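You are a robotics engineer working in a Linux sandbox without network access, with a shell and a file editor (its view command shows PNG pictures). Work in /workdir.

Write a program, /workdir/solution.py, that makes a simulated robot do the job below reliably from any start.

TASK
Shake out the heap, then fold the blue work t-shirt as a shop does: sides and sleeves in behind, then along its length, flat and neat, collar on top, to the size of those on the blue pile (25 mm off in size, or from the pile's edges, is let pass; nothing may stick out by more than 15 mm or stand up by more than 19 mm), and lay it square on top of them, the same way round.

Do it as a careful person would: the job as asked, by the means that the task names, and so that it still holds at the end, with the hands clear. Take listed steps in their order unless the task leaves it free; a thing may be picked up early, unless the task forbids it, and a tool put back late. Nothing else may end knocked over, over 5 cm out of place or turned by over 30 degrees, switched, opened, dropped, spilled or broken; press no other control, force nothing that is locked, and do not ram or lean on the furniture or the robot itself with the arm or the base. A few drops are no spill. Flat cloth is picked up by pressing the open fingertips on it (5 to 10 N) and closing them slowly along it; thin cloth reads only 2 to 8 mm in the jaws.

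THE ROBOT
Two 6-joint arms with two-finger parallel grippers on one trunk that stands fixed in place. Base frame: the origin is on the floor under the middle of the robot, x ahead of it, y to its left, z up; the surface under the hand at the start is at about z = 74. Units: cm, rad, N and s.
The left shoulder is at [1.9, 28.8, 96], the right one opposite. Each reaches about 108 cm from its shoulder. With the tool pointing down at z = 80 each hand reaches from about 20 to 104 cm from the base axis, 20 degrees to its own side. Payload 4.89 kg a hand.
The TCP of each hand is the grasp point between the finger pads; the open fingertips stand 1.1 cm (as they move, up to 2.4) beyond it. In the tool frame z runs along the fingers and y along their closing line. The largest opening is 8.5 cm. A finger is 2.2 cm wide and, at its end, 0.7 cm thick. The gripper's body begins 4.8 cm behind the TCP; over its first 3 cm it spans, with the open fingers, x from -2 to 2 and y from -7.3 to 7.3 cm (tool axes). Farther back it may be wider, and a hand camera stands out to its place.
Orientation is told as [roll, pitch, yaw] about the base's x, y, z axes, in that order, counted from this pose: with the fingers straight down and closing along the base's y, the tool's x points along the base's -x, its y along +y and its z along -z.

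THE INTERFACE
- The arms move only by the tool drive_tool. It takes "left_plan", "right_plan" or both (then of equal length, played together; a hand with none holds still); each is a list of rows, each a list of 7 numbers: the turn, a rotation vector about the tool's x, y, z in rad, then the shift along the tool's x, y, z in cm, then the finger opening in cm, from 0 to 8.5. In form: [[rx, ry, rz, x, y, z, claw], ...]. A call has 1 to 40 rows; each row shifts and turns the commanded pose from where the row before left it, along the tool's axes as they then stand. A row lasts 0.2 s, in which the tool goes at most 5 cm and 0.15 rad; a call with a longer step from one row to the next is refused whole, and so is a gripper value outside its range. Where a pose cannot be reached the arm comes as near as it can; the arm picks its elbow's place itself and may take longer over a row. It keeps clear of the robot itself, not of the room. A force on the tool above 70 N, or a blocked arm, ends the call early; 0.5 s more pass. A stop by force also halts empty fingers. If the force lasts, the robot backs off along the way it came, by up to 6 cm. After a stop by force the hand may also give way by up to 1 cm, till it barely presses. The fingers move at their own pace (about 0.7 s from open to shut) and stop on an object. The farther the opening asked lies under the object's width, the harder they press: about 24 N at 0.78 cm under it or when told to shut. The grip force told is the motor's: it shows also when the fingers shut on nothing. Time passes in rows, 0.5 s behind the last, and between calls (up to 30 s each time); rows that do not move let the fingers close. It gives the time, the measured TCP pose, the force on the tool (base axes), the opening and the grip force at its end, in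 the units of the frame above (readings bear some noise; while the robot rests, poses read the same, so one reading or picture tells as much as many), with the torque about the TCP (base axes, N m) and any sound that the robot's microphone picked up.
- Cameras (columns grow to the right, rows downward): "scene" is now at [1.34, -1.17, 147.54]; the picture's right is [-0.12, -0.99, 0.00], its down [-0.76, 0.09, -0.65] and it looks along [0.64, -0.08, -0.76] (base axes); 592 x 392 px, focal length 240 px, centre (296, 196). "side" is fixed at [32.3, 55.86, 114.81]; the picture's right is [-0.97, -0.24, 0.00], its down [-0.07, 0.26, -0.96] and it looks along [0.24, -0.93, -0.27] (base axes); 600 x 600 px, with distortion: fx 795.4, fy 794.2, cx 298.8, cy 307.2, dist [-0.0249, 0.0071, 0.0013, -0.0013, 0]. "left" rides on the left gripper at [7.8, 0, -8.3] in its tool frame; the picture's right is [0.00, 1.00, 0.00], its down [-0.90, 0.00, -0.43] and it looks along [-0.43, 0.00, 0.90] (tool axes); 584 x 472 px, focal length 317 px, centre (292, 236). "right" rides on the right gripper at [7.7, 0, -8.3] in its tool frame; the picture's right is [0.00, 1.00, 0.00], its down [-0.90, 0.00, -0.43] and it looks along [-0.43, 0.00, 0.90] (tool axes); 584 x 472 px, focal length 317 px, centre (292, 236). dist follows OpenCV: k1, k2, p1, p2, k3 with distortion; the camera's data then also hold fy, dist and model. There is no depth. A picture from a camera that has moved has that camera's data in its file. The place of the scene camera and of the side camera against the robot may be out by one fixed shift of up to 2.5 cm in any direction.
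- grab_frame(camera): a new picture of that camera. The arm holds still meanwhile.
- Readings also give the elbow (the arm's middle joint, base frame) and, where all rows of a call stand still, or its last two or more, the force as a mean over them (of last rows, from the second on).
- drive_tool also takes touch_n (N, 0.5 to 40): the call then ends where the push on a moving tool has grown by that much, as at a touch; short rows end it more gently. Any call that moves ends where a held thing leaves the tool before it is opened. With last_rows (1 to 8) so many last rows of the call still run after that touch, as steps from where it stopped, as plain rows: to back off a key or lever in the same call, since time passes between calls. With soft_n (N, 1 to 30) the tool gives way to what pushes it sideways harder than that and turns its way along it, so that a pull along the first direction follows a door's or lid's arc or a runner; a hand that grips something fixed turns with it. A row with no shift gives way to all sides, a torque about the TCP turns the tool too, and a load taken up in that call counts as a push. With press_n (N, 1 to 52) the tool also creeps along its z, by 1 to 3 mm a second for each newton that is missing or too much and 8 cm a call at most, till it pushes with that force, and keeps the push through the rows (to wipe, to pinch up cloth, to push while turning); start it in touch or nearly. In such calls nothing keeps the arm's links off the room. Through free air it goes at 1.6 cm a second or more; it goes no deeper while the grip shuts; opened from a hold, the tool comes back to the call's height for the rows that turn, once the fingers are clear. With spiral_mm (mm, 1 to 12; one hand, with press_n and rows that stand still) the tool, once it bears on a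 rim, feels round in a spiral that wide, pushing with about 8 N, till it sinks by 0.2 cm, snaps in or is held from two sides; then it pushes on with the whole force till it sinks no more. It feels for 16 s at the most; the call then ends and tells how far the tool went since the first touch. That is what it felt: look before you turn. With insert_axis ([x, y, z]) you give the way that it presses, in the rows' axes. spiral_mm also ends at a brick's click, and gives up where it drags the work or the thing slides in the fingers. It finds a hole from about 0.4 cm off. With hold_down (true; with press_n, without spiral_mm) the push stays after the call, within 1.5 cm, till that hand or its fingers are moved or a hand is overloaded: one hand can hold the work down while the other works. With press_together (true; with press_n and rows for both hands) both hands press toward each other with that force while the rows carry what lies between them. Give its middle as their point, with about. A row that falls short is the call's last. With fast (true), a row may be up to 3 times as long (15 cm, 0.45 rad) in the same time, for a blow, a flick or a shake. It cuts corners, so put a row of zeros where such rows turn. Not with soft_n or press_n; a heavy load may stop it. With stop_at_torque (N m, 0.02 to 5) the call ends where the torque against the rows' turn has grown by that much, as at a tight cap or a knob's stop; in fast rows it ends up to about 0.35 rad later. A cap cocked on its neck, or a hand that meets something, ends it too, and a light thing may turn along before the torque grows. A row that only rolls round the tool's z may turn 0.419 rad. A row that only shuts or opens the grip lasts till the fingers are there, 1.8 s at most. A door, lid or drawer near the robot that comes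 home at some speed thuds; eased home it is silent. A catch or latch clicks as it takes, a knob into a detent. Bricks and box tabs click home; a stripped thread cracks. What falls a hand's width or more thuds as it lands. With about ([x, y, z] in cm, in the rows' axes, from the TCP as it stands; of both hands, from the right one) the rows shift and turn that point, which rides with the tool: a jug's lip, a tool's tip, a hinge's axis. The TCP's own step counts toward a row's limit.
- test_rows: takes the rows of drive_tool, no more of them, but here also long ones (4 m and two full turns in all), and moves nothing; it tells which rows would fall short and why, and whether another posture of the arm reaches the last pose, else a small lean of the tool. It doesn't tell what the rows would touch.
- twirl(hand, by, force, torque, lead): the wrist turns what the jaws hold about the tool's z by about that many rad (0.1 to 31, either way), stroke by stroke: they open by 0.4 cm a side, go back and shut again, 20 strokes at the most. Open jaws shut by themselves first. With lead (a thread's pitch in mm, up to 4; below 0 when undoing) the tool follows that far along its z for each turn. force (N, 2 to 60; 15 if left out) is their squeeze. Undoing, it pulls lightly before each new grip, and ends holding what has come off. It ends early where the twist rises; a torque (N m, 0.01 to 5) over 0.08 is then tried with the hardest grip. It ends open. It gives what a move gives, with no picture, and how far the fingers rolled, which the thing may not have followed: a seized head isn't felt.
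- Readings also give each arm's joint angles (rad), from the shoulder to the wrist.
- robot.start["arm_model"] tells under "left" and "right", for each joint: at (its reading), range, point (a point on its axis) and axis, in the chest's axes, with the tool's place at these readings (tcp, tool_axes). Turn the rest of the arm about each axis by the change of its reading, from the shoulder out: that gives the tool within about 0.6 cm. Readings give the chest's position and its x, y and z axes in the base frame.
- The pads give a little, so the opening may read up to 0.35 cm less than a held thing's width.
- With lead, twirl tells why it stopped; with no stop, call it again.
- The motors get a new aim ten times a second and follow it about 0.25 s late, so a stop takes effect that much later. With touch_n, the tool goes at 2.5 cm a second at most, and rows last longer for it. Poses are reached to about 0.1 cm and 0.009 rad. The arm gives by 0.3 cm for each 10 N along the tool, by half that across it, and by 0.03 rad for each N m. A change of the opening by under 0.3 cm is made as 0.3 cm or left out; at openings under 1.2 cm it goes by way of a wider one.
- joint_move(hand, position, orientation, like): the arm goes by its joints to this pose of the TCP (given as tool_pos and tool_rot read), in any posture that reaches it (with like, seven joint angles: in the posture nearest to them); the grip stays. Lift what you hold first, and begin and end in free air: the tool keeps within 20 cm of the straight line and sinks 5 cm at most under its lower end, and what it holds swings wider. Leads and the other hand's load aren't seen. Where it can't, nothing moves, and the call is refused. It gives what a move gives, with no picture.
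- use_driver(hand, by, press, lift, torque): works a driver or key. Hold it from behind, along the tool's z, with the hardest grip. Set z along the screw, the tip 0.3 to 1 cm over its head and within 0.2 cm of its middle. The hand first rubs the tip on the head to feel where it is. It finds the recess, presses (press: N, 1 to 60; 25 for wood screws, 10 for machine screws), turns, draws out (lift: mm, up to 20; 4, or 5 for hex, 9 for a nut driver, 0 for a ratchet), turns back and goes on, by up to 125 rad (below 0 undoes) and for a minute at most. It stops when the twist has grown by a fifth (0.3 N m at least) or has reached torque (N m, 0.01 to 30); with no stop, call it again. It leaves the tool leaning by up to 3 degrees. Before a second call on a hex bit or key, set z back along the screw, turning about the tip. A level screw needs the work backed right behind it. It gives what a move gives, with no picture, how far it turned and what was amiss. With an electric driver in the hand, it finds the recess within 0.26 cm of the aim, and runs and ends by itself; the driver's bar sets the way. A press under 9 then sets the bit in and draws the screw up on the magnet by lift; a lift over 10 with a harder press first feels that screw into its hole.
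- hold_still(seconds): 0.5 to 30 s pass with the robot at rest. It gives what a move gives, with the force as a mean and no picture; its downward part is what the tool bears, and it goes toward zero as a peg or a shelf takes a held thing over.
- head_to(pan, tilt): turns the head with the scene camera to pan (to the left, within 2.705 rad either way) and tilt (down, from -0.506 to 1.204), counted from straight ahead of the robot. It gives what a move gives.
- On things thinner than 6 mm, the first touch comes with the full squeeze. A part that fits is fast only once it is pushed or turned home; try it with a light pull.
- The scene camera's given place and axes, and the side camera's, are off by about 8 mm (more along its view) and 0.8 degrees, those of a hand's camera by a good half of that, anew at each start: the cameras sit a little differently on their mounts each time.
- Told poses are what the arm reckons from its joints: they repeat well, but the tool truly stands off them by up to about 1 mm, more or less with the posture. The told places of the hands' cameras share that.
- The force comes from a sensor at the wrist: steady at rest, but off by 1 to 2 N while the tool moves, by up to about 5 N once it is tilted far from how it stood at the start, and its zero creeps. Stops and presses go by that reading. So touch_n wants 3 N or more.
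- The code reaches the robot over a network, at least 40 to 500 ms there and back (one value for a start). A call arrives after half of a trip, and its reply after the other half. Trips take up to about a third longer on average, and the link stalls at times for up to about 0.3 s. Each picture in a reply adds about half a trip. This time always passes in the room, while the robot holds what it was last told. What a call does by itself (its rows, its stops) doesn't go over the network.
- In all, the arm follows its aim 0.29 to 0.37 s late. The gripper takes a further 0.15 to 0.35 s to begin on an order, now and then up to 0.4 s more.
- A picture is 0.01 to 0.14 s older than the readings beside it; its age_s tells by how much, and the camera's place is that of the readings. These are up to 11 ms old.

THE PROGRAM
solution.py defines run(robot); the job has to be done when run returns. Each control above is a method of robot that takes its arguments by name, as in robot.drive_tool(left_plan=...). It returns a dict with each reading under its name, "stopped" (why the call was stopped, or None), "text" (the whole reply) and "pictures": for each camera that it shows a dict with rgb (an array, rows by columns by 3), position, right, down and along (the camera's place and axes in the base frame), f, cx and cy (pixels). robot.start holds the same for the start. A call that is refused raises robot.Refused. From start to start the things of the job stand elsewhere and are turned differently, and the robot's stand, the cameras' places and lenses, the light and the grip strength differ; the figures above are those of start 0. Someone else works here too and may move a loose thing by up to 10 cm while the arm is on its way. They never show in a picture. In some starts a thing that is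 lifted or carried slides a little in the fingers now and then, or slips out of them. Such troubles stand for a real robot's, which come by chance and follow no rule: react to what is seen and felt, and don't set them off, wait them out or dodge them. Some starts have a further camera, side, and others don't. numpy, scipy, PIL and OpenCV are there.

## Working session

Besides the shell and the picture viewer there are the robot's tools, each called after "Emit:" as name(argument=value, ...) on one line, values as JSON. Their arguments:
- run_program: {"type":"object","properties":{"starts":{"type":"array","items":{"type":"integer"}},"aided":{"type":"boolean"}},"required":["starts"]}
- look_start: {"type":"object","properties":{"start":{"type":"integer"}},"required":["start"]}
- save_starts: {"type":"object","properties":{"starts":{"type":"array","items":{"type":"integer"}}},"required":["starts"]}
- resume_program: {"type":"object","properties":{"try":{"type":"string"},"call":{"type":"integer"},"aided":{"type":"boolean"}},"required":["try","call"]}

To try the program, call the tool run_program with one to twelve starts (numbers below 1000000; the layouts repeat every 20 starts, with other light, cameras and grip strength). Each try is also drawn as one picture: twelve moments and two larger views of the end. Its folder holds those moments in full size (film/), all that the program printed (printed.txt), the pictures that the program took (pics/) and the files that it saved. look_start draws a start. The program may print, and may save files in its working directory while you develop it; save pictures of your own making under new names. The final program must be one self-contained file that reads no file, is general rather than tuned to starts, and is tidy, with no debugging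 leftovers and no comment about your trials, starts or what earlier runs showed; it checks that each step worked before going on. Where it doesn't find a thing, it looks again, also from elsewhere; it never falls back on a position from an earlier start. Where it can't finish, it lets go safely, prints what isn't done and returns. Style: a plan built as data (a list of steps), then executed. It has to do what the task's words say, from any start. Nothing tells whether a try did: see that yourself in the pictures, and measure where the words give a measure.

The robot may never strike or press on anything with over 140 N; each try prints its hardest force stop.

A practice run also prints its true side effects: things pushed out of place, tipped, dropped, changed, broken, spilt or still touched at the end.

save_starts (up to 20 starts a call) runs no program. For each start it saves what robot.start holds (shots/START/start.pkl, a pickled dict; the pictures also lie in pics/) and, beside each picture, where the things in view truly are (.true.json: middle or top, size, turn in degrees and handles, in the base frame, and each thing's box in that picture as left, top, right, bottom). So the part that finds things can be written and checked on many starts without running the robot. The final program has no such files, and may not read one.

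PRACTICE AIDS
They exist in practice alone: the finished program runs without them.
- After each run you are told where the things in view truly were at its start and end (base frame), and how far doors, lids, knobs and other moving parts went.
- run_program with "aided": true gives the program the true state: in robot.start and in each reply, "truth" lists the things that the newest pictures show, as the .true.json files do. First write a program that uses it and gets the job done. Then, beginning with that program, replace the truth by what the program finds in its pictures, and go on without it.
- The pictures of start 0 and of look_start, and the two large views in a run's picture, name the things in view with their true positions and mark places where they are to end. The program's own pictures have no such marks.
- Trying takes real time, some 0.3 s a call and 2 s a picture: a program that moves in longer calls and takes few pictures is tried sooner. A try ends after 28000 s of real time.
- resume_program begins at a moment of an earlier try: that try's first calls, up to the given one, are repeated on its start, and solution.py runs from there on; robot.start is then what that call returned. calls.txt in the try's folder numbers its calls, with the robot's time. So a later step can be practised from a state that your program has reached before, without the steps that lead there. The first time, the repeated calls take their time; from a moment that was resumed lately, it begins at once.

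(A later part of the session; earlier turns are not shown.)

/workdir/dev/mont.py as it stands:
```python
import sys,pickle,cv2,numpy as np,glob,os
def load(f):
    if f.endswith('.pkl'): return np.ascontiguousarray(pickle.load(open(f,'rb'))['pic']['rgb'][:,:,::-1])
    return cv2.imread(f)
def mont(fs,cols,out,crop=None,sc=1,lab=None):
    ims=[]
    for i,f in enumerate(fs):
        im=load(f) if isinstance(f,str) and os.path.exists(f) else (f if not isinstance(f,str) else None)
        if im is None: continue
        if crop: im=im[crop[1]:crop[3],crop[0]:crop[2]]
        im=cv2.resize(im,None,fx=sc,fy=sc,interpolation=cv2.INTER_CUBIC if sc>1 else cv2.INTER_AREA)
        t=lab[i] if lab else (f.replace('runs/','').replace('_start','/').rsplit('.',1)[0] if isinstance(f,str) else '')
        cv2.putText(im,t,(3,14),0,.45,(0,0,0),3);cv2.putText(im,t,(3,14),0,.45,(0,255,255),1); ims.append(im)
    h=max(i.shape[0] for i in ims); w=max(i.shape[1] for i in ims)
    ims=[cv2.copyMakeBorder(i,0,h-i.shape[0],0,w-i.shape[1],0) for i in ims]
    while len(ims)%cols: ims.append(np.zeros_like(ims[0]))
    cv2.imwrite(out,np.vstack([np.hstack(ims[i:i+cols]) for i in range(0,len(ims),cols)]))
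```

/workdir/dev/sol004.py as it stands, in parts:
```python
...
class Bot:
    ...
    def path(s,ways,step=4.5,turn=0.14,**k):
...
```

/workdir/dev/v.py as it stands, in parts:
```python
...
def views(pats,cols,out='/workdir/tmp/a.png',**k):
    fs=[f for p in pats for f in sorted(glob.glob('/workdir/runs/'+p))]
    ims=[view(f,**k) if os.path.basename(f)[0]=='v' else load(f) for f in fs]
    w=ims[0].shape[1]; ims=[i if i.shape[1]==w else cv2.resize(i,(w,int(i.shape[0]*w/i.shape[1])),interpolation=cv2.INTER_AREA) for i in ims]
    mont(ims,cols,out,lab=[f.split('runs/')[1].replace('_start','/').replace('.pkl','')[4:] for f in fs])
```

```bash
cd /workdir && ls && ls dev tmp && cat dev/base.py
```

```text
dev
pics
runs
shots
solution.py
start0
tmp
dev:
base.py
expA.py
expB.py
expC.py
fit0.py
hooks.py
kin.py
kmock.py
lib0.py
lib1.py
mock.py
mont.py
see0.py
show.py
sol004.py
v.py

tmp:
a.png
b.png
geo.py
m
m0.png
m1.png
t1.py
t2.py
t3.py
t4.py
t5.py
top.png
from dataclasses import dataclass, replace

import cv2
import numpy as np
from scipy import ndimage, optimize
from scipy.spatial.transform import Rotation

HANDS = ('left', 'right')
SIDE = {'left': 1, 'right': -1}
OTHER = {'left': 'right', 'right': 'left'}
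BENCH_Z = 74.0


def unit(v):
    v = np.asarray(v, float)
    return v / max(np.linalg.norm(v), 1e-9)


def heading(angle):
    return np.array([np.cos(angle), np.sin(angle)])


def angle_of(v):
    return float(np.arctan2(v[1], v[0]))


def left_of(v):
    return np.array([-v[1], v[0]])


def turning(angle):
    return np.array([heading(angle), left_of(heading(angle))]).T


def half_turn_near(angle, middle):
    """The angle, give or take half turns, that is nearest to middle."""
    return (angle - middle + np.pi / 2) % np.pi - np.pi / 2 + middle


# ---------------------------------------------------------------- moving

DOWN = np.diag([-1.0, 1.0, -1.0])


def tool_axes(yaw, lean):
    """Tool axes for fingers turned by yaw, then tipped toward the horizontal vector lean (rad)."""
    return (Rotation.from_rotvec([lean[1], -lean[0], 0]) * Rotation.from_rotvec([0, 0, yaw])).as_matrix() @ DOWN


def arm_base(hand):
    return np.array([6.0, 42.0 * SIDE[hand]])


def arm_plane(hand, point, lean):
    """The direction of the upright plane that an arm bends in, and how far out in it the wrist is."""
    wrist = np.asarray(point[:2]) - 24.2 * np.sin(np.linalg.norm(lean)) * unit(lean) - arm_base(hand)
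    aside = np.arcsin(min(13.3 / np.linalg.norm(wrist), 1))
    return angle_of(wrist) + SIDE[hand] * aside, np.linalg.norm(wrist) * np.cos(aside)


def stretch(hand, point, lean):
    """The distance from shoulder to wrist that a tool pose asks of an arm (81.7 cm is a straight arm)."""
    tilt = np.linalg.norm(lean)
    direction, radius = arm_plane(hand, point, lean)
    tipped = np.arctan2(np.sin(tilt) * unit(lean) @ heading(direction), np.cos(tilt))
    return np.hypot(radius - 10 * np.cos(tipped), point[2] - 96 + 24.2 * np.cos(tilt) - 10 * np.sin(tipped))


def lean_for(hand, point, wish=(0, 0)):
    """The lean nearest to wish that has a point in reach and keeps the wrist off the side walls."""
    out = np.asarray(point[:2]) - arm_base(hand)
    lean = np.array(wish, float)
    lean -= unit(out) * max(lean @ unit(out) - np.arcsin(np.clip((np.linalg.norm(out) - 34) / 24.2, 0, 1)), 0)
    aside = point[1] * SIDE[hand] - (49 if hand == 'left' else 38)
    if aside > 0:
        lean[1] = SIDE[hand] * max(lean[1] * SIDE[hand], min(aside / 22, 0.8))
    leans = np.linspace(lean, unit(out) * 1.2, 41)
    return leans[np.argmin([max(stretch(hand, point, each), 78.5) for each in leans])]


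def within_reach(hand, point):
    """The point, drawn toward the arm's base as far as it must be."""
    out = np.r_[unit(np.asarray(point[:2]) - arm_base(hand)), 0]
    for _ in range(3):
        point = point - out * max(stretch(hand, point, lean_for(hand, point)) - 80.8, 0)
    return point


def to(point=None, yaw=None, lean=None, claw=None, by=None):
    """One hand's aim. What is left out stays; at a new point the tool stands upright if it can."""
    return dict(point=point, yaw=yaw, lean=lean, claw=claw, by=by)


class Arms:
    """Turns lists of waypoints into drive_tool rows. A waypoint is a dict: hand -> to(...), and
    optionally 'step' (cm a row), 'rows' (at least so many) and 'gently' (the claw moves row by row)."""

    def __init__(self, robot):
        self.robot, self.reading = robot, robot.start
        self.claw = {h: 0.0 if self.width(h) < 1.2 else min(self.width(h), 8.5) for h in HANDS}
        self.yaw = {h: 0.0 for h in HANDS}
        self.mount_error = {h: np.zeros(6) for h in HANDS}

    def call(self, control, **arguments):
        reply = getattr(self.robot, control)(**arguments)
        if 'left_tool_pos' in reply:
            self.reading = reply
        return reply

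    def picture(self, camera):
        return self.call('grab_frame', camera=camera)['pictures'][camera]

    def place(self, hand):
        return np.array(self.reading[hand + '_tool_pos'], float)

    def axes(self, hand):
        return Rotation.from_euler('xyz', self.reading[hand + '_tool_rot']).as_matrix() @ DOWN

    def width(self, hand):
        return self.reading[hand + '_grip_width']

    def state(self, hand):
        """x, y, z, yaw, lean x, lean y, claw."""
        axes = self.axes(hand)
        lean = unit(axes[:2, 2]) * np.arccos(np.clip(-axes[2, 2], -1, 1))
        upright = Rotation.from_rotvec([-lean[1], lean[0], 0]).as_matrix() @ axes
        yaw = self.yaw[hand] + (angle_of(-upright[:2, 0]) - self.yaw[hand] + np.pi) % (2 * np.pi) - np.pi
        return np.r_[self.place(hand), yaw, lean, self.claw[hand]]

    @staticmethod
    def _aim(hand, state, aim):
        state = state.copy()
        if aim['point'] is not None:
            state[:3], state[4:6] = aim['point'], 0
        if aim['by'] is not None:
            state[:3] += aim['by']
        for key, where in (('yaw', 3), ('lean', slice(4, 6)), ('claw', 6)):
            if aim[key] is not None:
                state[where] = aim[key]
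        if aim['point'] is not None or aim['by'] is not None:
            state[:3] = within_reach(hand, state[:3])
            state[4:6] = lean_for(hand, state[:3], state[4:6])
            middle = arm_plane(hand, state[:3], state[4:6])[0]
            state[3] = np.clip(state[3], middle - 2.95, middle + 2.95)
        return state

    def _rows(self, hand, track):
        point, axes, rows = self.place(hand), self.axes(hand), []
        for state in track:
            new = tool_axes(state[3], state[4:6])
            row = np.r_[Rotation.from_matrix(axes.T @ new).as_rotvec(), axes.T @ (state[:3] - point), state[6]]
            rows.append(row.tolist())
            point, axes = state[:3], new
        self.yaw[hand], self.claw[hand] = track[-1][3], float(track[-1][6])
        return rows

    def move(self, waypoints, **options):
        """Plays the waypoints, in fast rows unless options are given. Returns why it stopped, or None."""
        options = options or dict(fast=True)
        step, turn = (11.0, 0.33) if options.get('fast') else (4.0, 0.12)
        hands = [h for h in HANDS if any(h in w for w in waypoints)]
        now, track = {h: self.state(h) for h in hands}, {h: [] for h in hands}
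        for way in waypoints:
            aim = {h: self._aim(h, now[h], way.get(h, to())) for h in hands}
            count = way.get('rows', 1)
            for change in (aim[h] - now[h] for h in hands):
                count = max(count, np.linalg.norm(change[:3]) / way.get('step', step), np.linalg.norm(change[3:6]) / turn)
            count = int(np.ceil(count - 1e-6))
            for h in hands:
                states = np.linspace(now[h], aim[h], count + 1)[1:]
                if not way.get('gently'):
                    states[:, 6] = aim[h][6]
                track[h] += list(states)
            now = aim
        for first in range(0, len(track[hands[0]]), 40):
            plans = {h + '_plan': self._rows(h, track[h][first:first + 40]) for h in hands}
            stopped = self.call('drive_tool', **plans, **options)['stopped']
            if stopped:
                return stopped
        return None


def parked(hand):
    return to([40, 46 if hand == 'left' else -38, 116], 0, claw=4)


# ---------------------------------------------------------------- seeing

PIXELS = 4.0                                    # of the plan view, per cm
CORNER = np.array([16.0, -64.0])                # base x, y of the plan view's first pixel
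GRID = CORNER + np.stack(np.indices((392, 568)), -1) / PIXELS


def plan_view(pictures, z):
    """The pictures blended into one view from above of the plane at height z, and where it is valid."""
    total, weights = np.zeros(GRID.shape[:2] + (3,)), np.zeros(GRID.shape[:2])
    for picture in pictures:
        rays = np.dstack([GRID, np.full(GRID.shape[:2], z)]) - picture['position']
        depth = np.maximum(rays @ picture['along'], 1e-3)
        u = picture['cx'] + picture['f'] * (rays @ picture['right']) / depth
        v = picture['cy'] + picture['f'] * (rays @ picture['down']) / depth
        rgb = np.ascontiguousarray(picture['rgb'])
        margin = np.min([u, rgb.shape[1] - 1 - u, v, picture.get('last_row', rgb.shape[0] - 1) - v], 0)
        weight = np.clip(margin / 25, 0, 1) ** 2
        total += weight[..., None] * cv2.remap(rgb, u.astype('f'), v.astype('f'), cv2.INTER_LINEAR)
        weights += weight
    return (total / np.maximum(weights, 1e-9)[..., None]).astype('f'), weights > 0


def remounted(picture, error):
    """The picture with its camera shifted (cm) and turned (rad) along its own right, down and along axes."""
    axes = np.array([picture['right'], picture['down'], picture['along']]).T
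    right, down, along = (axes @ Rotation.from_rotvec(error[3:6]).as_matrix()).T
    return {**picture, 'position': picture['position'] + axes @ error[:3], 'right': right, 'down': down, 'along': along}


def hand_picture(arms, hand):
    """A hand camera's picture, marked to be used only above the fingertips."""
    picture = remounted(arms.picture(hand), arms.mount_error[hand])
    picture['last_row'] = picture['cy'] + 0.12 * picture['f']
    return picture


def camera_aim(camera_point, tilt, yaw=0.0):
    """The aim that puts a hand's camera at a point, looking down and by tilt ahead."""
    lean = heading(yaw) * (tilt - 0.444)
    return to(np.asarray(camera_point) - tool_axes(yaw, lean) @ [7.8, 0, -8.3], yaw, lean, 8.5)


def blue(view):
    red, green, blue_ = cv2.GaussianBlur(view, (0, 0), 0.8).transpose(2, 0, 1)
    return ((blue_ - red) / (blue_ + red + 12) > 0.17) & (green < 150)


def largest(mask):
    labels, count = ndimage.label(ndimage.binary_opening(mask, iterations=2))
    if not count:
        return np.zeros_like(mask)
    return ndimage.binary_fill_holes(labels == 1 + np.bincount(labels.ravel())[1:].argmax())


def outline(mask):
    contours, _ = cv2.findContours(mask.astype('u1'), cv2.RETR_EXTERNAL, cv2.CHAIN_APPROX_NONE)
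    return CORNER + max(contours, key=len)[:, 0, ::-1] / PIXELS


@dataclass
class Box:
    """A rectangle on the bench; axis is the unit vector along its length."""
    middle: np.ndarray
    axis: np.ndarray
    length: float
    width: float

    def local(self, points):
        return (points - self.middle) @ np.array([self.axis, left_of(self.axis)]).T

    def at(self, along, across):
        return self.middle + along * self.axis + across * left_of(self.axis)

    def covers(self, points, margin=0.0):
        return (np.abs(self.local(points)) < np.array([self.length, self.width]) / 2 + margin).all(-1)


def box_round(mask, toward=(1, 0), trim=0.6):
    """The snuggest rectangle round a mask, but for stray bits, with its axis roughly along toward."""
    points, boxes = GRID[mask][::3], []
    for angle in angle_of(toward) + np.radians(np.arange(-35, 35, 0.5)):
        low, high = np.percentile(points @ turning(angle), [trim, 100 - trim], axis=0)
        size = (high - low) / (1 - trim / 50)
        boxes.append(Box(turning(angle) @ (low + high) / 2, heading(angle), *size))
    return min(boxes, key=lambda box: box.length * box.width)
```

```bash
cd /workdir && cat dev/hooks.py dev/expC.py
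```

```text
# ---- practice-only logging
import time as _time, pickle as _pickle
_LOG=open('log.txt','w'); _TXT=open('texts.txt','w'); np.set_printoptions(legacy='1.25')
def log(*a): print(*[np.round(x,2).tolist() if isinstance(x,np.ndarray) else (round(x,2) if isinstance(x,float) else x) for x in a],file=_LOG,flush=True)
_call=Arms.call; _N=[0,'']
def _logged(s,name,**k):
    t=_time.time(); t0=s.reading['t']; o=_call(s,name,**k); _N[0]+=1; L=s.reading
    if name=='grab_frame':
        _pickle.dump({'pic':o['pictures'][k['camera']],'truth':o.get('truth')},open(f'p{_N[0]:03d}.pkl','wb'))
        tr=[x for x in (o.get('truth') or []) if x.get('name','').startswith('blue')]
        log(f"#{_N[0]} pic {k['camera']}",*[str([x[a] for a in ('top_z','own_corners','neck','lies_open')]).replace(' ','') for x in tr if str(x['own_corners'])!=_N[1]]); _N[1]=str(tr[0]['own_corners']) if tr else _N[1]; return o
    extra=[l[:150] for l in o.get('text','').split('\n') if 'reach' in l or 'short' in l or 'sound' in l]
    log(f"#{_N[0]} t={L['t']} dt={L['t']-t0:.1f} n={max([len(v) for a,v in k.items() if a.endswith('plan')]+[0])} real={_time.time()-t:.0f}", *[f"| {h[0]} {np.round(L[h+'_tool_pos'],1).tolist()} w={L[h+'_grip_width']} F={L[h+'_wrist_force']}".replace(', ',',') for h in HANDS],(o.get('stopped') or '')[:110],*extra)
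    _TXT.write(f'#{_N[0]} {name} '+o.get('text','')+'\n'); _TXT.flush()
    return o
Arms.call=_logged
def keep(name,view,mask=None,marks=()):
    im=np.ascontiguousarray(np.clip(view[:,:,::-1],0,255).astype('u1'))
    _pickle.dump({'view':im,'mask':mask,'marks':marks},open(f'v{_N[0]:03d}_{name}.pkl','wb'))

def tip_height(opening,tilt): return (2.5-.75*(opening/7)**2)*np.cos(tilt)+1.1*np.sin(tilt)
def fingertips_at(h,point,yaw,z,opening):
    lean=lean_for(h,[*point,z+3]); tilt=np.linalg.norm(lean)
    if tilt>.01:
        radial=half_turn_near(angle_of(lean),yaw); yaw=radial+np.clip(yaw-radial,-.6,.6)
        lean=heading(yaw)*tilt**2/(heading(yaw)@lean); tilt=np.linalg.norm(lean)
    return np.r_[point-unit(lean)*(2.4*np.sin(tilt)-min(tilt*3,1)*.8*np.cos(tilt)),z+tip_height(opening,tilt)],yaw,lean
def pinch(arms,grips,z=BENCH_Z,opening=4.0,force=7):
    over,near,down={},{},{}
    for h,(point,yaw) in grips.items():
        p,yaw,lean=fingertips_at(h,point,yaw,z+.3,opening)
        over[h],near[h],down[h]=(to(p+[0,0,k],yaw,lean,opening) for k in (11,2,0))
    arms.move([over,near,{**down,'rows':2}])
    go=lambda w,n:{**{h:to(by=[0,0,-.015*n],claw=w) for h in grips},'rows':n,'gently':True}
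    arms.move([go(opening,1),go(1.3,4),go(0,1),go(0,3)],press_n=force)
def survey(arms,name,y,z=BENCH_Z+.3,pile=None):
    arms.move([dict(right=parked('right'),left=camera_aim([56,y,126],-.03))]); pics=[hand_picture(arms,'left')]
    arms.move([dict(left=camera_aim([58,y,126],.66))]); pics.append(hand_picture(arms,'left'))
    view,valid=plan_view(pics,z); m=blue(view)&valid&(GRID[...,0]<108)&(GRID[...,1]>-55)
    if pile is not None: m&=~pile.covers(GRID,1.5)
    m=largest(m); keep(name,view,m); return view,m
def pile_in(view,valid): return largest(blue(view)&valid&(GRID[...,1]>21)&(GRID[...,1]<70)&(GRID[...,0]>31))
def look_pile(arms,xy,z=77.7):
    arms.move([dict(left=camera_aim([xy[0]+5,xy[1],126],.25),right=parked('right'))]); view,valid=plan_view([hand_picture(arms,'left')],z)
    m=pile_in(view,valid); box=box_round(m); keep('pile',view,m); log('pile',box.middle,np.degrees(angle_of(box.axis)),box.length,box.width); return box
def calibrate(arms,pile):
    pics,rays=[],[]
    for offset,tilt,yaw in (((0,0,46),.5,0),((0,0,46),.1,0),((0,-30,46),.15,0),((0,-6,24),.4,0),((0,-6,24),.1,-1.5),((-12,-20,44),-.25,-1.5),((6,-6,44),.2,-2.6),((0,-4,44),.3,-1.3)):
        arms.move([dict(left=camera_aim(np.r_[pile.middle,78]+offset,tilt,yaw))]); p=hand_picture(arms,'left'); p['last_row']=p['cy']+.2*p['f']
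        view,valid=plan_view([p],77.9); inner=pile.covers(GRID,-4)
        warm=np.clip((view[...,0]-view[...,2])/(view.sum(2)+30)+.03,0,None)*inner*valid
        near=np.linalg.norm(GRID-(GRID*warm[...,None]).sum((0,1))/max(warm.sum(),1e-9),axis=2)<8
        if warm.sum()>5 and valid[near].all(): pics.append(p); rays.append(np.r_[(GRID*warm[...,None]).sum((0,1))/warm.sum(),77.9])
    def seen(p,X):
        d=X-p['position']; return np.array([d@p['right'],d@p['down']])/(d@p['along'])*p['f']
    def misfit(x): return np.r_[np.ravel([seen(remounted(p,x[:6]),x[6:])-seen(p,X) for p,X in zip(pics,rays)])/.5,x[:6]/[.5,.5,.8,.008,.008,.008],(x[8]-77.9)/.5]
    r=optimize.least_squares(misfit,np.r_[np.zeros(6),np.mean(rays,0)]); arms.mount_error['left']=r.x[:6]
    log('calib',np.array(rays)[:,:2],r.x[:3],np.degrees(r.x[3:6]),r.x[6:],r.fun[:-7]*.5)
def both(middle,z,span,angle=0.,spin=np.pi/2,lean=None,claw=None,**k):
    return {**{h:to([*(np.asarray(middle)+SIDE[h]*span/2*left_of(heading(angle))),z],angle-SIDE[h]*spin,lean,claw) for h in HANDS},**k}
def corner(mask,d,e):
    """where the two edges with outward normals d and e meet, near the mask's farthest point along d+e"""
    P=GRID[mask]; tip=P[(P@(d+e)).argmax()]; P=P[np.linalg.norm(P-tip,axis=1)<6]
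    return d*np.sort(P@d)[-8]+e*np.sort(P@e)[-8]
def rise(k=10): return {h:to(by=[0,0,k]) for h in HANDS}
def lay(arms,pile,W):
    view,m=survey(arms,'s1',-12,pile=pile)
    c={h:corner(m,np.array([-1.,0]),np.array([0,SIDE[h]*1.])) for h in HANDS}; e=unit(c['left']-c['right']); n=-left_of(e); log('hem',c['left'],c['right'])
    pinch(arms,{h:(c[h]+n*.7-SIDE[h]*e*1.4,angle_of(n)-SIDE[h]*np.pi) for h in HANDS})
    arms.picture('right'); top=150
    arms.move([rise(),both([46,-4],top,40)])
    arms.move([{h:to(by=[0,SIDE[h]*6,0]) for h in HANDS}|{'step':1}],touch_n=3.5)
    d=np.linalg.norm(arms.place('left')-arms.place('right'))-1.2; log('taut',d); arms.picture('scene')
    yc=GRID[pile.covers(GRID)&(np.abs(GRID[...,0]-53)<8)][:,1].min()-38; a=np.arctan2(-3-yc,47); at=lambda x:np.array([x,yc+(x-53)*np.tan(a)]); b=left_of(heading(a)); log('line',yc,a)
    arms.move([both(at(27),top,d,a,step=8),{'rows':2},both(at(27),top-20,d,a),both(at(45),96,d,a,step=8),both(at(85),82,d,a,.4,step=8),both(at(100),77.6,d,a,0,step=5)])
    arms.picture('scene'); ways=[]
    for h in HANDS:
        P=lambda u,z:[*(at(100)+SIDE[h]*u*b),BENCH_Z+2.4+z]; ut=W-d/2+.8
        ways+=[{h:to(P(W/2+3,4)),'step':5},{h:to(P(W/2-2,4.5)),'step':5},{h:to(P(ut,1.2)),'step':4},{h:to(claw=3.5)},{h:to(by=[*(-SIDE[h]*b*2),.5]),'rows':2},{h:to(P(ut,9))},{h:to([*(at(88)+SIDE[h]*b*24),92])}]
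    arms.move(ways)
def frame(m):
    P=GRID[m]; top=P[P[:,0]<P[:,0].min()+3]; end=P[P[:,0]>P[:,0].max()-7]; b=Box(top.mean(0),unit(end.mean(0)-top.mean(0)),1,1)
    for _ in range(3):
        L=b.local(P); top=np.sort(L[np.abs(L[:,1])<10,0])[4]; end=np.percentile(L[np.abs(L[:,1])<9,0],99.8)
        mid=lambda v:np.percentile(L[(np.abs(L[:,0]-v)<.5)&(np.abs(L[:,1])<22),1],[0,100]).mean()
        o=b.at(top,mid(top+2)); b=Box(o,unit(b.at(end-3,mid(end-3))-o),end-top,0)
    log('frame',o,np.degrees(angle_of(b.axis)),b.length,[(v,round(edge(b,m,v,1),1),round(edge(b,m,v,-1),1)) for v in range(6,int(b.length),6)])
    return b
def edge(f,m,v,s):
    L=f.local(GRID[m]); q=L[np.abs(L[:,0]-v)<1,1]*s; return np.sort(q)[-4]
def brush(arms,f):
    def way(u,z,**k):
        out=dict(k)
        for h in HANDS:
            p,yaw,lean=fingertips_at(h,f.at(19,SIDE[h]*u),angle_of(f.axis)-SIDE[h]*np.pi/2,BENCH_Z+z,5); out[h]=to(p,yaw,lean,5)
        return out
    arms.move([way(17,10),way(17,2),way(18,.5),way(28,.45,step=3.5),way(35,.45,step=3.5),way(35,10)])
def flip(hand,f,v,u,W):
    s=SIDE[hand]; w=u-W/2; ut=W/2-w+2.3; b=left_of(f.axis)*s
    P=lambda u,z:[*f.at(v,s*u),BENCH_Z+2.4+z]
    return [{hand:to(P(W/2+.75*w,.3*w+.5)),'step':6},{hand:to(P(W/2,.6*w+.5)),'step':6},{hand:to(P(ut,2),lean=b*.5),'step':6},{hand:to(claw=2.5)},{hand:to(by=[*(-b*4),-.3]),'rows':2},{hand:to(by=[0,0,9])}]
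def sides(arms,pile,W):
    view,m=survey(arms,'flat',-8,pile=pile); f=frame(m); brush(arms,f)
    view,m=survey(arms,'brushed',-8,pile=pile); f=frame(m)
    v=21; u={h:edge(f,m,v,SIDE[h])-1.4 for h in HANDS}; log('sleeves',u)
    pinch(arms,{h:(f.at(v,SIDE[h]*u[h]),angle_of(f.axis)) for h in HANDS},opening=3.5)
    arms.move(flip('left',f,v,u['left'],W)+[dict(left=to([*f.at(v,26),100]))]+flip('right',f,v,u['right'],W))
def length(arms,pile):
    view,m=survey(arms,'strip',-8,BENCH_Z+.8,pile=pile); f=frame(m); a=angle_of(f.axis); L=f.local(GRID[m])
    u={h:edge(f,m,f.length-2.5,SIDE[h])-1.9 for h in HANDS}; v={h:np.sort(L[np.abs(L[:,1]-SIDE[h]*u[h])<1.5,0])[-8]-1.0 for h in HANDS}
    pinch(arms,{h:(f.at(v[h],SIDE[h]*u[h]),a) for h in HANDS},z=BENCH_Z+.2,opening=4.5)
    d=sum(u.values()); v0=f.length-1; v1=5
    way=lambda k,z,spin,**o:both(f.at(v0+(v1-v0)*k,0),BENCH_Z+2.4+z,d,a,spin*np.pi,step=6,**o)
    arms.move([way(.06,5,.12),way(.35,17,.45),way(.6,17,.65),way(.92,4.5,1),way(1,1.6,1)])
    arms.picture('scene')
    arms.move([{h:to(claw=4.5) for h in HANDS},{h:to(by=[*(SIDE[h]*left_of(f.axis)*2.5),.3]) for h in HANDS}|{'rows':2},rise()])
    return f
def transfer(arms,pile,f):
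    view,m=survey(arms,'pack',-8,BENCH_Z+1.2,pile=pile); p=box_round(m,f.axis); log('pack',p.middle,np.degrees(angle_of(p.axis)),p.length,p.width)
    V=6; u={h:edge(f,m,V,SIDE[h])-2.3 for h in HANDS}; a0=angle_of(f.axis); n=np.percentile(f.local(GRID[m])[:,0],99.5); log('len',n,u)
    pinch(arms,{h:(f.at(V,SIDE[h]*u[h]),a0-SIDE[h]*np.pi) for h in HANDS},z=BENCH_Z+.6,opening=6,force=9)
    a=angle_of(pile.axis); d=sum(u.values()); H=n-V; Z=78+2.4; near=-n/2; end=n/2-V
    arms.move([both(f.at(V+2,0),BENCH_Z+8,d,a0,.85*np.pi,step=5),both(f.at(n-10,0),BENCH_Z+H,d,a0,step=6),both(f.at(n-10,0),Z+H+5,d,a0,step=6)])
    arms.picture('scene')
    arms.move([both(pile.at(near,0),Z+H+4,d,a,step=6),{'rows':3},both(pile.at(near,0),Z+H-1,d,a,step=3),both(pile.at(near+10,0),Z+H-6,d,a,step=4),both(pile.at(end-6,0),Z+6,d,a,.3,step=4),both(pile.at(end,0),Z+1.2,d,a,0,step=3)])
    arms.picture('scene'); arms.picture('left')
    arms.move([{h:to(claw=4.5) for h in HANDS},{h:to(by=[*(SIDE[h]*left_of(pile.axis)*3),.5]) for h in HANDS}|{'rows':2},{h:to(by=[-3,-SIDE[h]*0,12]) for h in HANDS}])
def run(robot):
    arms=Arms(robot); pile=look_pile(arms,[58,43]); calibrate(arms,pile); pile=look_pile(arms,pile.middle)
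    lay(arms,pile,28.6); sides(arms,pile,28.6); f=length(arms,pile); transfer(arms,pile,f); look_pile(arms,pile.middle,79)
    arms.move([dict(left=camera_aim([pile.middle[0],0,92],1.15,1.57))]); arms.picture('left')
```

```bash
cd /workdir && sed -i 's/camera_aim(\[xy\[0\]+5,xy\[1\],126\],.25)/camera_aim([xy[0]+5,xy[1],126],.36)/' dev/expC.py && cat dev/base.py dev/hooks.py dev/expC.py > solution.py && cat dev/v.py tmp/t5.py && python tmp/t5.py 4 2>&1 | tail -20
```

```text
import sys,glob,pickle,cv2,numpy as np,os
sys.path.insert(0,'/workdir/dev')
from mont import mont,load
def view(f,x=(26,110),y=(-52,34),sc=1.25,edge=False):
    d=pickle.load(open(f,'rb')); im=(255*(d['view']/255.)**.85).astype('u1')
    if f.endswith('pile.pkl'): x,y=(30,90),(14,74); sc*=84/60
    im=cv2.resize(im,None,fx=sc,fy=sc,interpolation=cv2.INTER_CUBIC); k=4*sc
    if edge and d['mask'] is not None:
        for c in cv2.findContours(d['mask'].astype('u1'),0,1)[0]: cv2.polylines(im,[(c*sc).astype('i4')],True,(0,255,255),1)
    for m in d['marks']:
        P=((np.atleast_2d(np.array(m,float))[:,:2]-[16,-64])[:,::-1]*k).astype('i4')
        if len(P)==1: cv2.circle(im,tuple(map(int,P[0])),4,(0,0,255),1)
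        else: cv2.polylines(im,[P],len(P)>2,(0,255,0),1)
    im=np.ascontiguousarray(im[int((x[0]-16)*k):int((x[1]-16)*k),int((y[0]+64)*k):int((y[1]+64)*k)][::-1,::-1])
    for a in range(30,110,10): cv2.putText(im,f'-{a}',(0,int((x[1]-a)*k)+3),0,.33,(0,0,200),1)
    for a in range(-50,80,10): cv2.putText(im,f'|{a}',(int((y[1]-a)*k)-1,im.shape[0]-3),0,.33,(0,0,200),1)
    return im
def views(pats,cols,out='/workdir/tmp/a.png',**k):
    fs=[f for p in pats for f in sorted(glob.glob('/workdir/runs/'+p))]
    ims=[view(f,**k) if os.path.basename(f)[0]=='v' else load(f) for f in fs]
    w=ims[0].shape[1]; ims=[i if i.shape[1]==w else cv2.resize(i,(w,int(i.shape[0]*w/i.shape[1])),interpolation=cv2.INTER_AREA) for i in ims]
    mont(ims,cols,out,lab=[f.split('runs/')[1].replace('_start','/').replace('.pkl','')[4:] for f in fs])
import sys,os; sys.path.insert(0,'/workdir/dev'); sys.path.insert(0,'/workdir')
from mock import *
os.chdir('/workdir/tmp/m'); os.system('rm -f *.pkl')
import solution,inspect
n=int(sys.argv[1]); T=lambda P:P@R2(.06).T+[34,-6]
OUT2=OUT.copy(); OUT2[6:8,1]*=.6; strip=OUT.copy(); strip[:,1]=strip[:,1].clip(-14.3,14.3); pack=strip.copy(); pack[:,0]=pack[:,0].clip(0,37)
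St={'s1':[OUT*[-1,1]+[112,-12]],'flat':[T(OUT2)],'brushed':[T(OUT2)],'strip':[T(strip)],'pack':[T(pack)]}
def pics(cam,s):
    name=[f.frame.f_locals['name'] for f in inspect.stack() if f.function=='survey']
    return {'pic':render(camera(s,cam),texture(St[name[0]] if name else [],pile_of(n)),74.5 if name else 77.9,lambda p:solution.remounted(p,np.array([.4,-.3,.9,.008,-.006,.007]))),'truth':None}
solution.run(KMock(n,pics))
```

Emit:
resume_program(try="004_start4", call=30, aided=true)

```text
start 4: the program ran to its end; ended at 227 s after 70 calls; force stops 1, the hardest at 78 N; side effects: none; picture: runs/008_start4/film.png
truly, at the start (base frame, cm): blue work t-shirt middle [59.4, -6.6, 78.6], its own corners (two of the hem, then the upper outer ends) [[69.2, -10.9, 74.2], [66.0, -9.0, 74.1], [69.0, -2.7, 77.0], [69.0, -4.1, 74.4]], the middle of its top edge [53.6, -4.5, 81.9], 12% lying open
truly, at the end (base frame, cm): blue work t-shirt middle [65.8, 43.9, 79.8], its own corners (two of the hem, then the upper outer ends) [[68.3, 35.8, 78.1], [67.0, 46.4, 79.3], [57.3, 46.8, 83.7], [70.2, 32.6, 82.9]], the middle of its top edge [70.6, 62.6, 77.2], 25% lying open; folded work t-shirt middle [60.2, 44.5, 76.9], turned -74.0 degrees; folded work t-shirt middle [60.6, 43.9, 74.9], turned -77.0 degrees
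```

```bash
cd /workdir && ls runs/008_start4 && cat runs/008_start4/log.txt | cut -c1-330; python -c "
import sys; sys.path.insert(0,'dev')
from v import *
views(['008*/v*'],4)"
```

```text
calls.txt
film
film.png
log.txt
p002.pkl
p004.pkl
p006.pkl
p008.pkl
p010.pkl
p012.pkl
p014.pkl
p016.pkl
p018.pkl
p020.pkl
p022.pkl
p024.pkl
p027.pkl
p030.pkl
p032.pkl
p035.pkl
p037.pkl
p040.pkl
p042.pkl
p047.pkl
p049.pkl
p053.pkl
p056.pkl
p058.pkl
p062.pkl
p064.pkl
p065.pkl
p068.pkl
p070.pkl
pics
printed.txt
solution.py
texts.txt
v002_pile.pkl
v020_pile.pkl
v024_s1.pkl
v037_flat.pkl
v042_brushed.pkl
v049_strip.pkl
v058_pack.pkl
v068_pile.pkl
#1 t=84.0 dt=3.0 n=2 real=3 | l [70.0,43.1,117.2] w=8.53 F=[-0.6,0.1,-0.1] | r [39.9,-37.9,115.9] w=4.08 F=[0.7,0.3,-0.3] 
#2 pic left [77.1,[[50.3,-39.2,74.3],[50.5,9.5,75.0],[96.9,18.1,76.0],[95.3,-46.6,75.7]],[86.4,-16.3,74.6],0.73]
pile [61.77, 44.91] 12.0 28.97 27.39
#3 t=85.6 dt=1.6 n=1 real=2 | l [70.0,44.9,116.1] w=8.53 F=[-0.1,-0.2,0.4] | r [39.9,-37.9,115.9] w=4.08 F=[0.3,0.2,-0.5] 
#4 pic left
#5 t=87.4 dt=1.8 n=2 real=2 | l [66.4,44.9,113.6] w=8.53 F=[-0.3,0.3,-0.3] | r [39.9,-37.9,115.9] w=4.08 F=[0.3,0.2,-0.1] 
#6 pic left
#7 t=89.3 dt=1.9 n=3 real=2 | l [66.9,14.9,113.8] w=8.53 F=[-0.9,0.5,-0.4] | r [39.9,-37.9,115.9] w=4.08 F=[0.0,0.5,-0.2] 
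#8 pic left
#9 t=91.1 dt=1.8 n=3 real=2 | l [69.1,38.9,93.3] w=8.53 F=[0.3,0.1,-0.1] | r [39.9,-37.8,115.9] w=4.08 F=[0.2,0.4,0.1] 
#10 pic left
#11 t=93.3 dt=2.2 n=5 real=2 | l [62.1,34.3,91.5] w=8.53 F=[0.3,-0.1,0.1] | r [39.9,-37.9,115.9] w=4.08 F=[0.2,0.3,0.1] 
#12 pic left
#13 t=95.1 dt=1.8 n=3 real=2 | l [49.8,24.3,110.7] w=8.53 F=[0.4,-0.7,0.7] | r [39.9,-37.9,115.9] w=4.08 F=[0.1,0.1,-0.1] 
#14 pic left
#15 t=97.4 dt=2.3 n=4 real=2 | l [62.9,36.1,112.0] w=8.53 F=[0.7,-0.5,-0.1] | r [39.9,-37.9,115.9] w=4.08 F=[0.2,0.3,-0.2] 
#16 pic left
#17 t=99.4 dt=2.0 n=4 real=2 | l [63.4,34.6,112.7] w=8.53 F=[0.2,-0.3,0.1] | r [39.9,-37.9,115.9] w=4.08 F=[0.1,0.1,-0.2] 
#18 pic left
calib [[61.31, 45.17], [61.25, 44.71], [61.65, 44.95], [61.46, 45.04], [61.88, 44.7], [61.67, 45.09]] [-0.11, 0.19, -0.42] [-0.11, -0.16, 0.04] [61.49, 44.96, 77.51] [0.11, -0.25, -0.08, 0.04, 0.04, 0.0, 0.37, 0.05, -0.29, -0.03, -0.16, 0.2]
#19 t=101.4 dt=2.0 n=4 real=2 | l [73.9,44.9,117.1] w=8.53 F=[-0.4,-0.1,-0.1] | r [40.0,-38.0,115.9] w=4.08 F=[0.2,0.6,0.0] 
#20 pic left
pile [63.66, 45.15] 12.5 25.92 27.54
#21 t=104.9 dt=3.5 n=6 real=3 | l [59.2,-11.8,115.0] w=8.53 F=[-0.7,0.1,-0.1] | r [40.0,-38.0,116.0] w=4.08 F=[0.3,0.2,0.1] 
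#22 pic left
#23 t=107.7 dt=2.8 n=2 real=3 | l [67.4,-12.1,119.5] w=8.53 F=[0.4,-0.1,0.4] | r [40.0,-38.0,116.0] w=4.08 F=[0.4,0.4,0.2] 
#24 pic left
hem [50.75, 9.0] [50.75, -39.0]
#25 t=111.7 dt=4.0 n=13 real=10 | l [51.6,7.8,76.6] w=4.0 F=[-0.1,0.2,1.1] | r [51.4,-37.7,76.6] w=4.08 F=[0.3,0.4,0.5] 
#26 t=120.7 dt=9.0 n=9 real=78 | l [51.7,7.7,76.6] w=0.28 F=[-0.9,-2.4,8.9] | r [51.5,-37.6,76.6] w=0.28 F=[-1.0,1.0,7.8] 
#27 pic right [77.1,[[51.5,-37.6,74.2],[50.8,7.8,75.7],[96.9,18.2,75.9],[94.6,-46.5,75.7]],[86.3,-16.3,74.6],0.74]
#28 t=123.5 dt=2.8 n=7 real=28 | l [46.0,15.6,149.6] w=0.28 F=[0.4,-0.9,-0.4] | r [46.1,-23.8,149.7] w=0.28 F=[0.3,1.4,-0.7] 
#29 t=126.4 dt=2.9 n=6 real=26 | l [46.0,19.7,149.6] w=0.28 F=[0.8,-2.9,-0.5] | r [46.1,-27.9,149.7] w=0.25 F=[0.2,4.1,-0.8] stopped in row 6 (right hand): the force on the tool changed by as much as was asked; the commanded pose now l
taut 46.4
#30 pic scene [149.6,[[46.7,-27.4,147.3],[46.2,18.5,148.9],[45.2,19.4,91.8],[46.3,-28.3,91.6]],[47.1,-4.7,83.0],0.1]
line -9.0 0.13
#31 t=132.3 dt=5.9 n=22 real=78 | l [97.0,20.4,77.6] w=0.28 F=[0.2,-2.5,0.3] | r [103.0,-26.0,77.8] w=0.28 F=[-1.1,2.8,0.3] 
#32 pic scene [77.5,[[104.3,-25.8,75.7],[98.4,20.5,76.9],[43.9,17.9,76.0],[49.7,-34.7,75.3]],[36.8,-11.6,74.2],0.93]
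#33 t=139.9 dt=7.6 n=26 real=60 | l [84.9,19.2,92.0] w=3.48 F=[-0.1,-0.4,0.2] | r [91.1,-28.4,92.0] w=3.55 F=[0.3,0.5,-0.1] 
#34 t=143.0 dt=3.1 n=6 real=4 | l [59.3,-8.0,115.2] w=8.47 F=[-0.7,0.3,-0.3] | r [40.1,-37.9,116.1] w=4.05 F=[0.1,0.2,-0.2] 
#35 pic left [77.6,[[102.7,-9.4,75.0],[101.5,3.2,76.8],[48.6,17.9,76.0],[52.8,-34.3,75.3]],[38.3,-11.0,74.2],0.76]
#36 t=145.5 dt=2.5 n=2 real=2 | l [67.5,-8.0,119.6] w=8.47 F=[0.1,-0.2,0.4] | r [40.1,-37.9,116.1] w=4.05 F=[0.3,0.2,-0.2] 
#37 pic left
frame [36.78, -10.2] 5.17 67.6 [(6, 20.7, 20.7), (12, 27.9, 27.8), (18, 28.8, 28.5), (24, 25.4, 25.8), (30, 20.6, 22.5), (36, 19.5, 19.8), (42, 18.3, 17.4), (48, 16.9, 16.4), (54, 15.7, 15.2), (60, 14.6, 14.3), (66, 13.3, 13.3)]
#38 t=149.4 dt=3.9 n=14 real=20 | l [53.0,20.0,76.9] w=4.92 F=[5.0,-44.3,0.2] | r [57.6,-34.8,76.5] w=4.88 F=[-4.6,45.2,1.6] stopped in row 14 (right hand): the force on the tool passed its limit at 78 N (the readings are from after th
#39 t=152.4 dt=3.0 n=6 real=24 | l [58.8,-8.6,113.6] w=8.53 F=[-0.4,0.4,-0.4] | r [39.9,-37.5,116.0] w=3.88 F=[0.0,0.0,-0.8] 
#40 pic left [79.6,[[89.8,-18.6,75.0],[90.0,-4.1,76.8],[54.5,11.7,76.6],[49.7,-44.0,76.2]],[42.7,-14.1,74.4],0.63]
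#41 t=154.1 dt=1.7 n=2 real=1 | l [67.3,-8.0,119.5] w=8.53 F=[0.7,-0.4,-0.2] | r [39.9,-37.6,116.0] w=3.88 F=[0.0,-0.1,-0.5] 
#42 pic left
frame [41.17, -25.56] 15.66 54.62 [(6, 22.3, 21.6), (12, 30.4, 17.1), (18, 34.8, 16.6), (24, 37.0, 16.2), (30, 25.5, 16.1), (36, 23.2, 15.8), (42, 20.5, 15.2), (48, 17.4, 14.6)]
sleeves {'left': 35.074335587446704, 'right': 15.011543494223405}
#43 t=156.8 dt=2.7 n=7 real=8 | l [52.5,14.0,76.7] w=3.52 F=[0.0,0.0,4.1] | r [65.4,-34.4,76.7] w=3.52 F=[0.1,0.6,2.7] 
#44 t=165.3 dt=8.5 n=9 real=86 | l [52.6,14.0,76.8] w=0.35 F=[1.4,-0.4,6.6] | r [65.4,-34.4,76.8] w=0.33 F=[-0.4,1.3,6.9] 
#45 t=168.1 dt=2.8 n=25 real=29 | l [62.1,-22.3,78.9] w=0.35 F=[0.4,0.0,0.2] | r [65.4,-34.4,76.8] w=0.33 F=[0.1,0.9,6.9]  left hand out of reach, approached as far as the arm can: row 9 (row 9: the arm would meet the other arm; short by 1.9 cm and 0.017 rad)
#46 t=170.1 dt=2.0 n=5 real=15 | l [59.3,-8.0,115.1] w=8.53 F=[-0.7,-0.3,-0.6] | r [40.0,-37.9,115.7] w=4.0 F=[-0.6,0.1,-0.6] 
#47 pic left [80.0,[[89.8,-19.0,74.9],[89.8,-4.5,76.9],[63.8,-19.9,74.5],[49.8,-44.0,76.2]],[42.8,-14.2,74.4],0.53]
#48 t=171.6 dt=1.5 n=2 real=1 | l [67.4,-8.0,119.5] w=8.53 F=[0.6,-0.2,-0.1] | r [40.1,-37.9,115.7] w=4.0 F=[0.6,0.2,-0.5] 
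#49 pic left
frame [42.08, -30.73] 23.8 55.92 [(6, 18.5, 16.7), (12, 19.9, 13.5), (18, 19.0, 13.9), (24, 18.6, 14.6), (30, 19.1, 15.6), (36, 19.4, 16.1), (42, 19.8, 16.2), (48, 16.7, 16.3), (54, 12.8, 6.3)]
#50 t=174.8 dt=3.2 n=9 real=8 | l [88.6,2.2,77.0] w=4.53 F=[0.4,0.0,0.6] | r [92.4,-14.9,76.8] w=4.53 F=[0.6,0.8,-0.1] 
#51 t=184.0 dt=9.2 n=9 real=75 | l [88.7,2.1,76.7] w=0.4 F=[-1.0,-3.4,7.1] | r [92.5,-14.8,76.7] w=0.28 F=[-1.4,2.4,7.4] 
#52 t=187.7 dt=3.7 n=14 real=53 | l [43.1,-20.8,77.6] w=0.25 F=[2.4,-2.4,1.3] | r [50.1,-36.8,77.8] w=0.28 F=[0.1,3.6,5.1] 
#53 pic scene [82.9,[[63.8,-31.9,76.0],[48.8,-18.2,75.3],[59.4,-23.9,74.5],[47.2,-46.0,76.3]],[41.2,-14.5,74.4],0.28]
#54 t=191.0 dt=3.3 n=4 real=62 | l [42.2,-18.5,87.8] w=4.55 F=[0.2,-0.2,-0.4] | r [51.2,-39.0,87.9] w=4.47 F=[-0.1,0.1,-0.1] 
#55 t=193.7 dt=2.7 n=9 real=14 | l [59.2,-8.1,115.0] w=8.53 F=[-0.6,0.0,-0.9] | r [39.9,-38.0,116.0] w=4.0 F=[0.1,0.5,0.0] 
#56 pic left [82.7,[[63.8,-31.9,76.0],[48.5,-19.4,75.7],[59.4,-23.8,74.5],[47.2,-46.0,76.2]],[41.2,-14.7,74.4],0.28]
#57 t=195.2 dt=1.5 n=2 real=2 | l [67.4,-8.0,119.5] w=8.53 F=[0.5,-0.3,0.3] | r [39.9,-38.0,116.0] w=4.0 F=[0.4,0.4,-0.2] 
#58 pic left
pack [52.63, -26.08] 9.8 28.48 37.08
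len 27.38 {'left': 17.274396463931772, 'right': 10.8943946996867}
#59 t=199.1 dt=3.9 n=12 real=22 | l [40.8,-12.7,76.8] w=6.05 F=[0.4,0.2,0.3] | r [52.0,-38.2,76.9] w=6.0 F=[0.0,0.3,1.6] 
#60 t=208.2 dt=9.1 n=9 real=232 | l [40.9,-12.8,76.6] w=0.47 F=[1.2,-0.2,9.7] | r [52.0,-38.2,77.1] w=0.85 F=[0.7,-0.1,9.2] 
#61 t=210.8 dt=2.6 n=8 real=37 | l [52.3,-10.8,106.2] w=0.45 F=[0.4,-0.7,-1.3] | r [63.7,-36.5,106.4] w=0.72 F=[-0.1,0.8,-1.5] 
#62 pic scene [108.3,[[65.9,-33.5,90.4],[58.7,-21.4,92.5],[55.2,-22.5,84.9],[60.6,-38.4,96.4]],[52.5,-11.1,104.5],0.13]
#63 t=217.5 dt=6.7 n=27 real=87 | l [68.3,60.5,81.9] w=0.47 F=[0.4,-1.3,0.2] | r [74.5,33.0,81.8] w=0.68 F=[-1.0,1.6,4.6] 
#64 pic scene [86.3,[[68.3,35.8,78.1],[67.1,46.4,79.3],[57.6,46.9,83.8],[70.6,32.6,82.3]],[68.5,61.5,80.4],0.23]
#65 pic left
#66 t=221.8 dt=4.3 n=5 real=61 | l [64.6,63.6,94.3] w=4.47 F=[0.5,-1.2,-0.1] | r [72.0,30.1,94.1] w=4.47 F=[1.3,2.6,0.0] 
#67 t=224.3 dt=2.5 n=8 real=10 | l [75.7,45.1,117.1] w=8.47 F=[-0.4,0.0,-0.7] | r [39.9,-37.9,115.6] w=3.95 F=[0.2,0.2,0.0] 
#68 pic left [85.7,[[68.3,35.8,78.1],[67.0,46.4,79.3],[57.3,46.8,83.7],[70.2,32.6,82.9]],[70.6,62.6,77.2],0.25]
pile [64.62, 45.0] 18.5 24.09 38.8
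#69 t=226.8 dt=2.5 n=6 real=2 | l [63.6,11.2,91.0] w=8.47 F=[0.4,-0.9,0.5] | r [39.9,-38.0,115.7] w=3.95 F=[0.5,0.2,-0.5] 
#70 pic left
```

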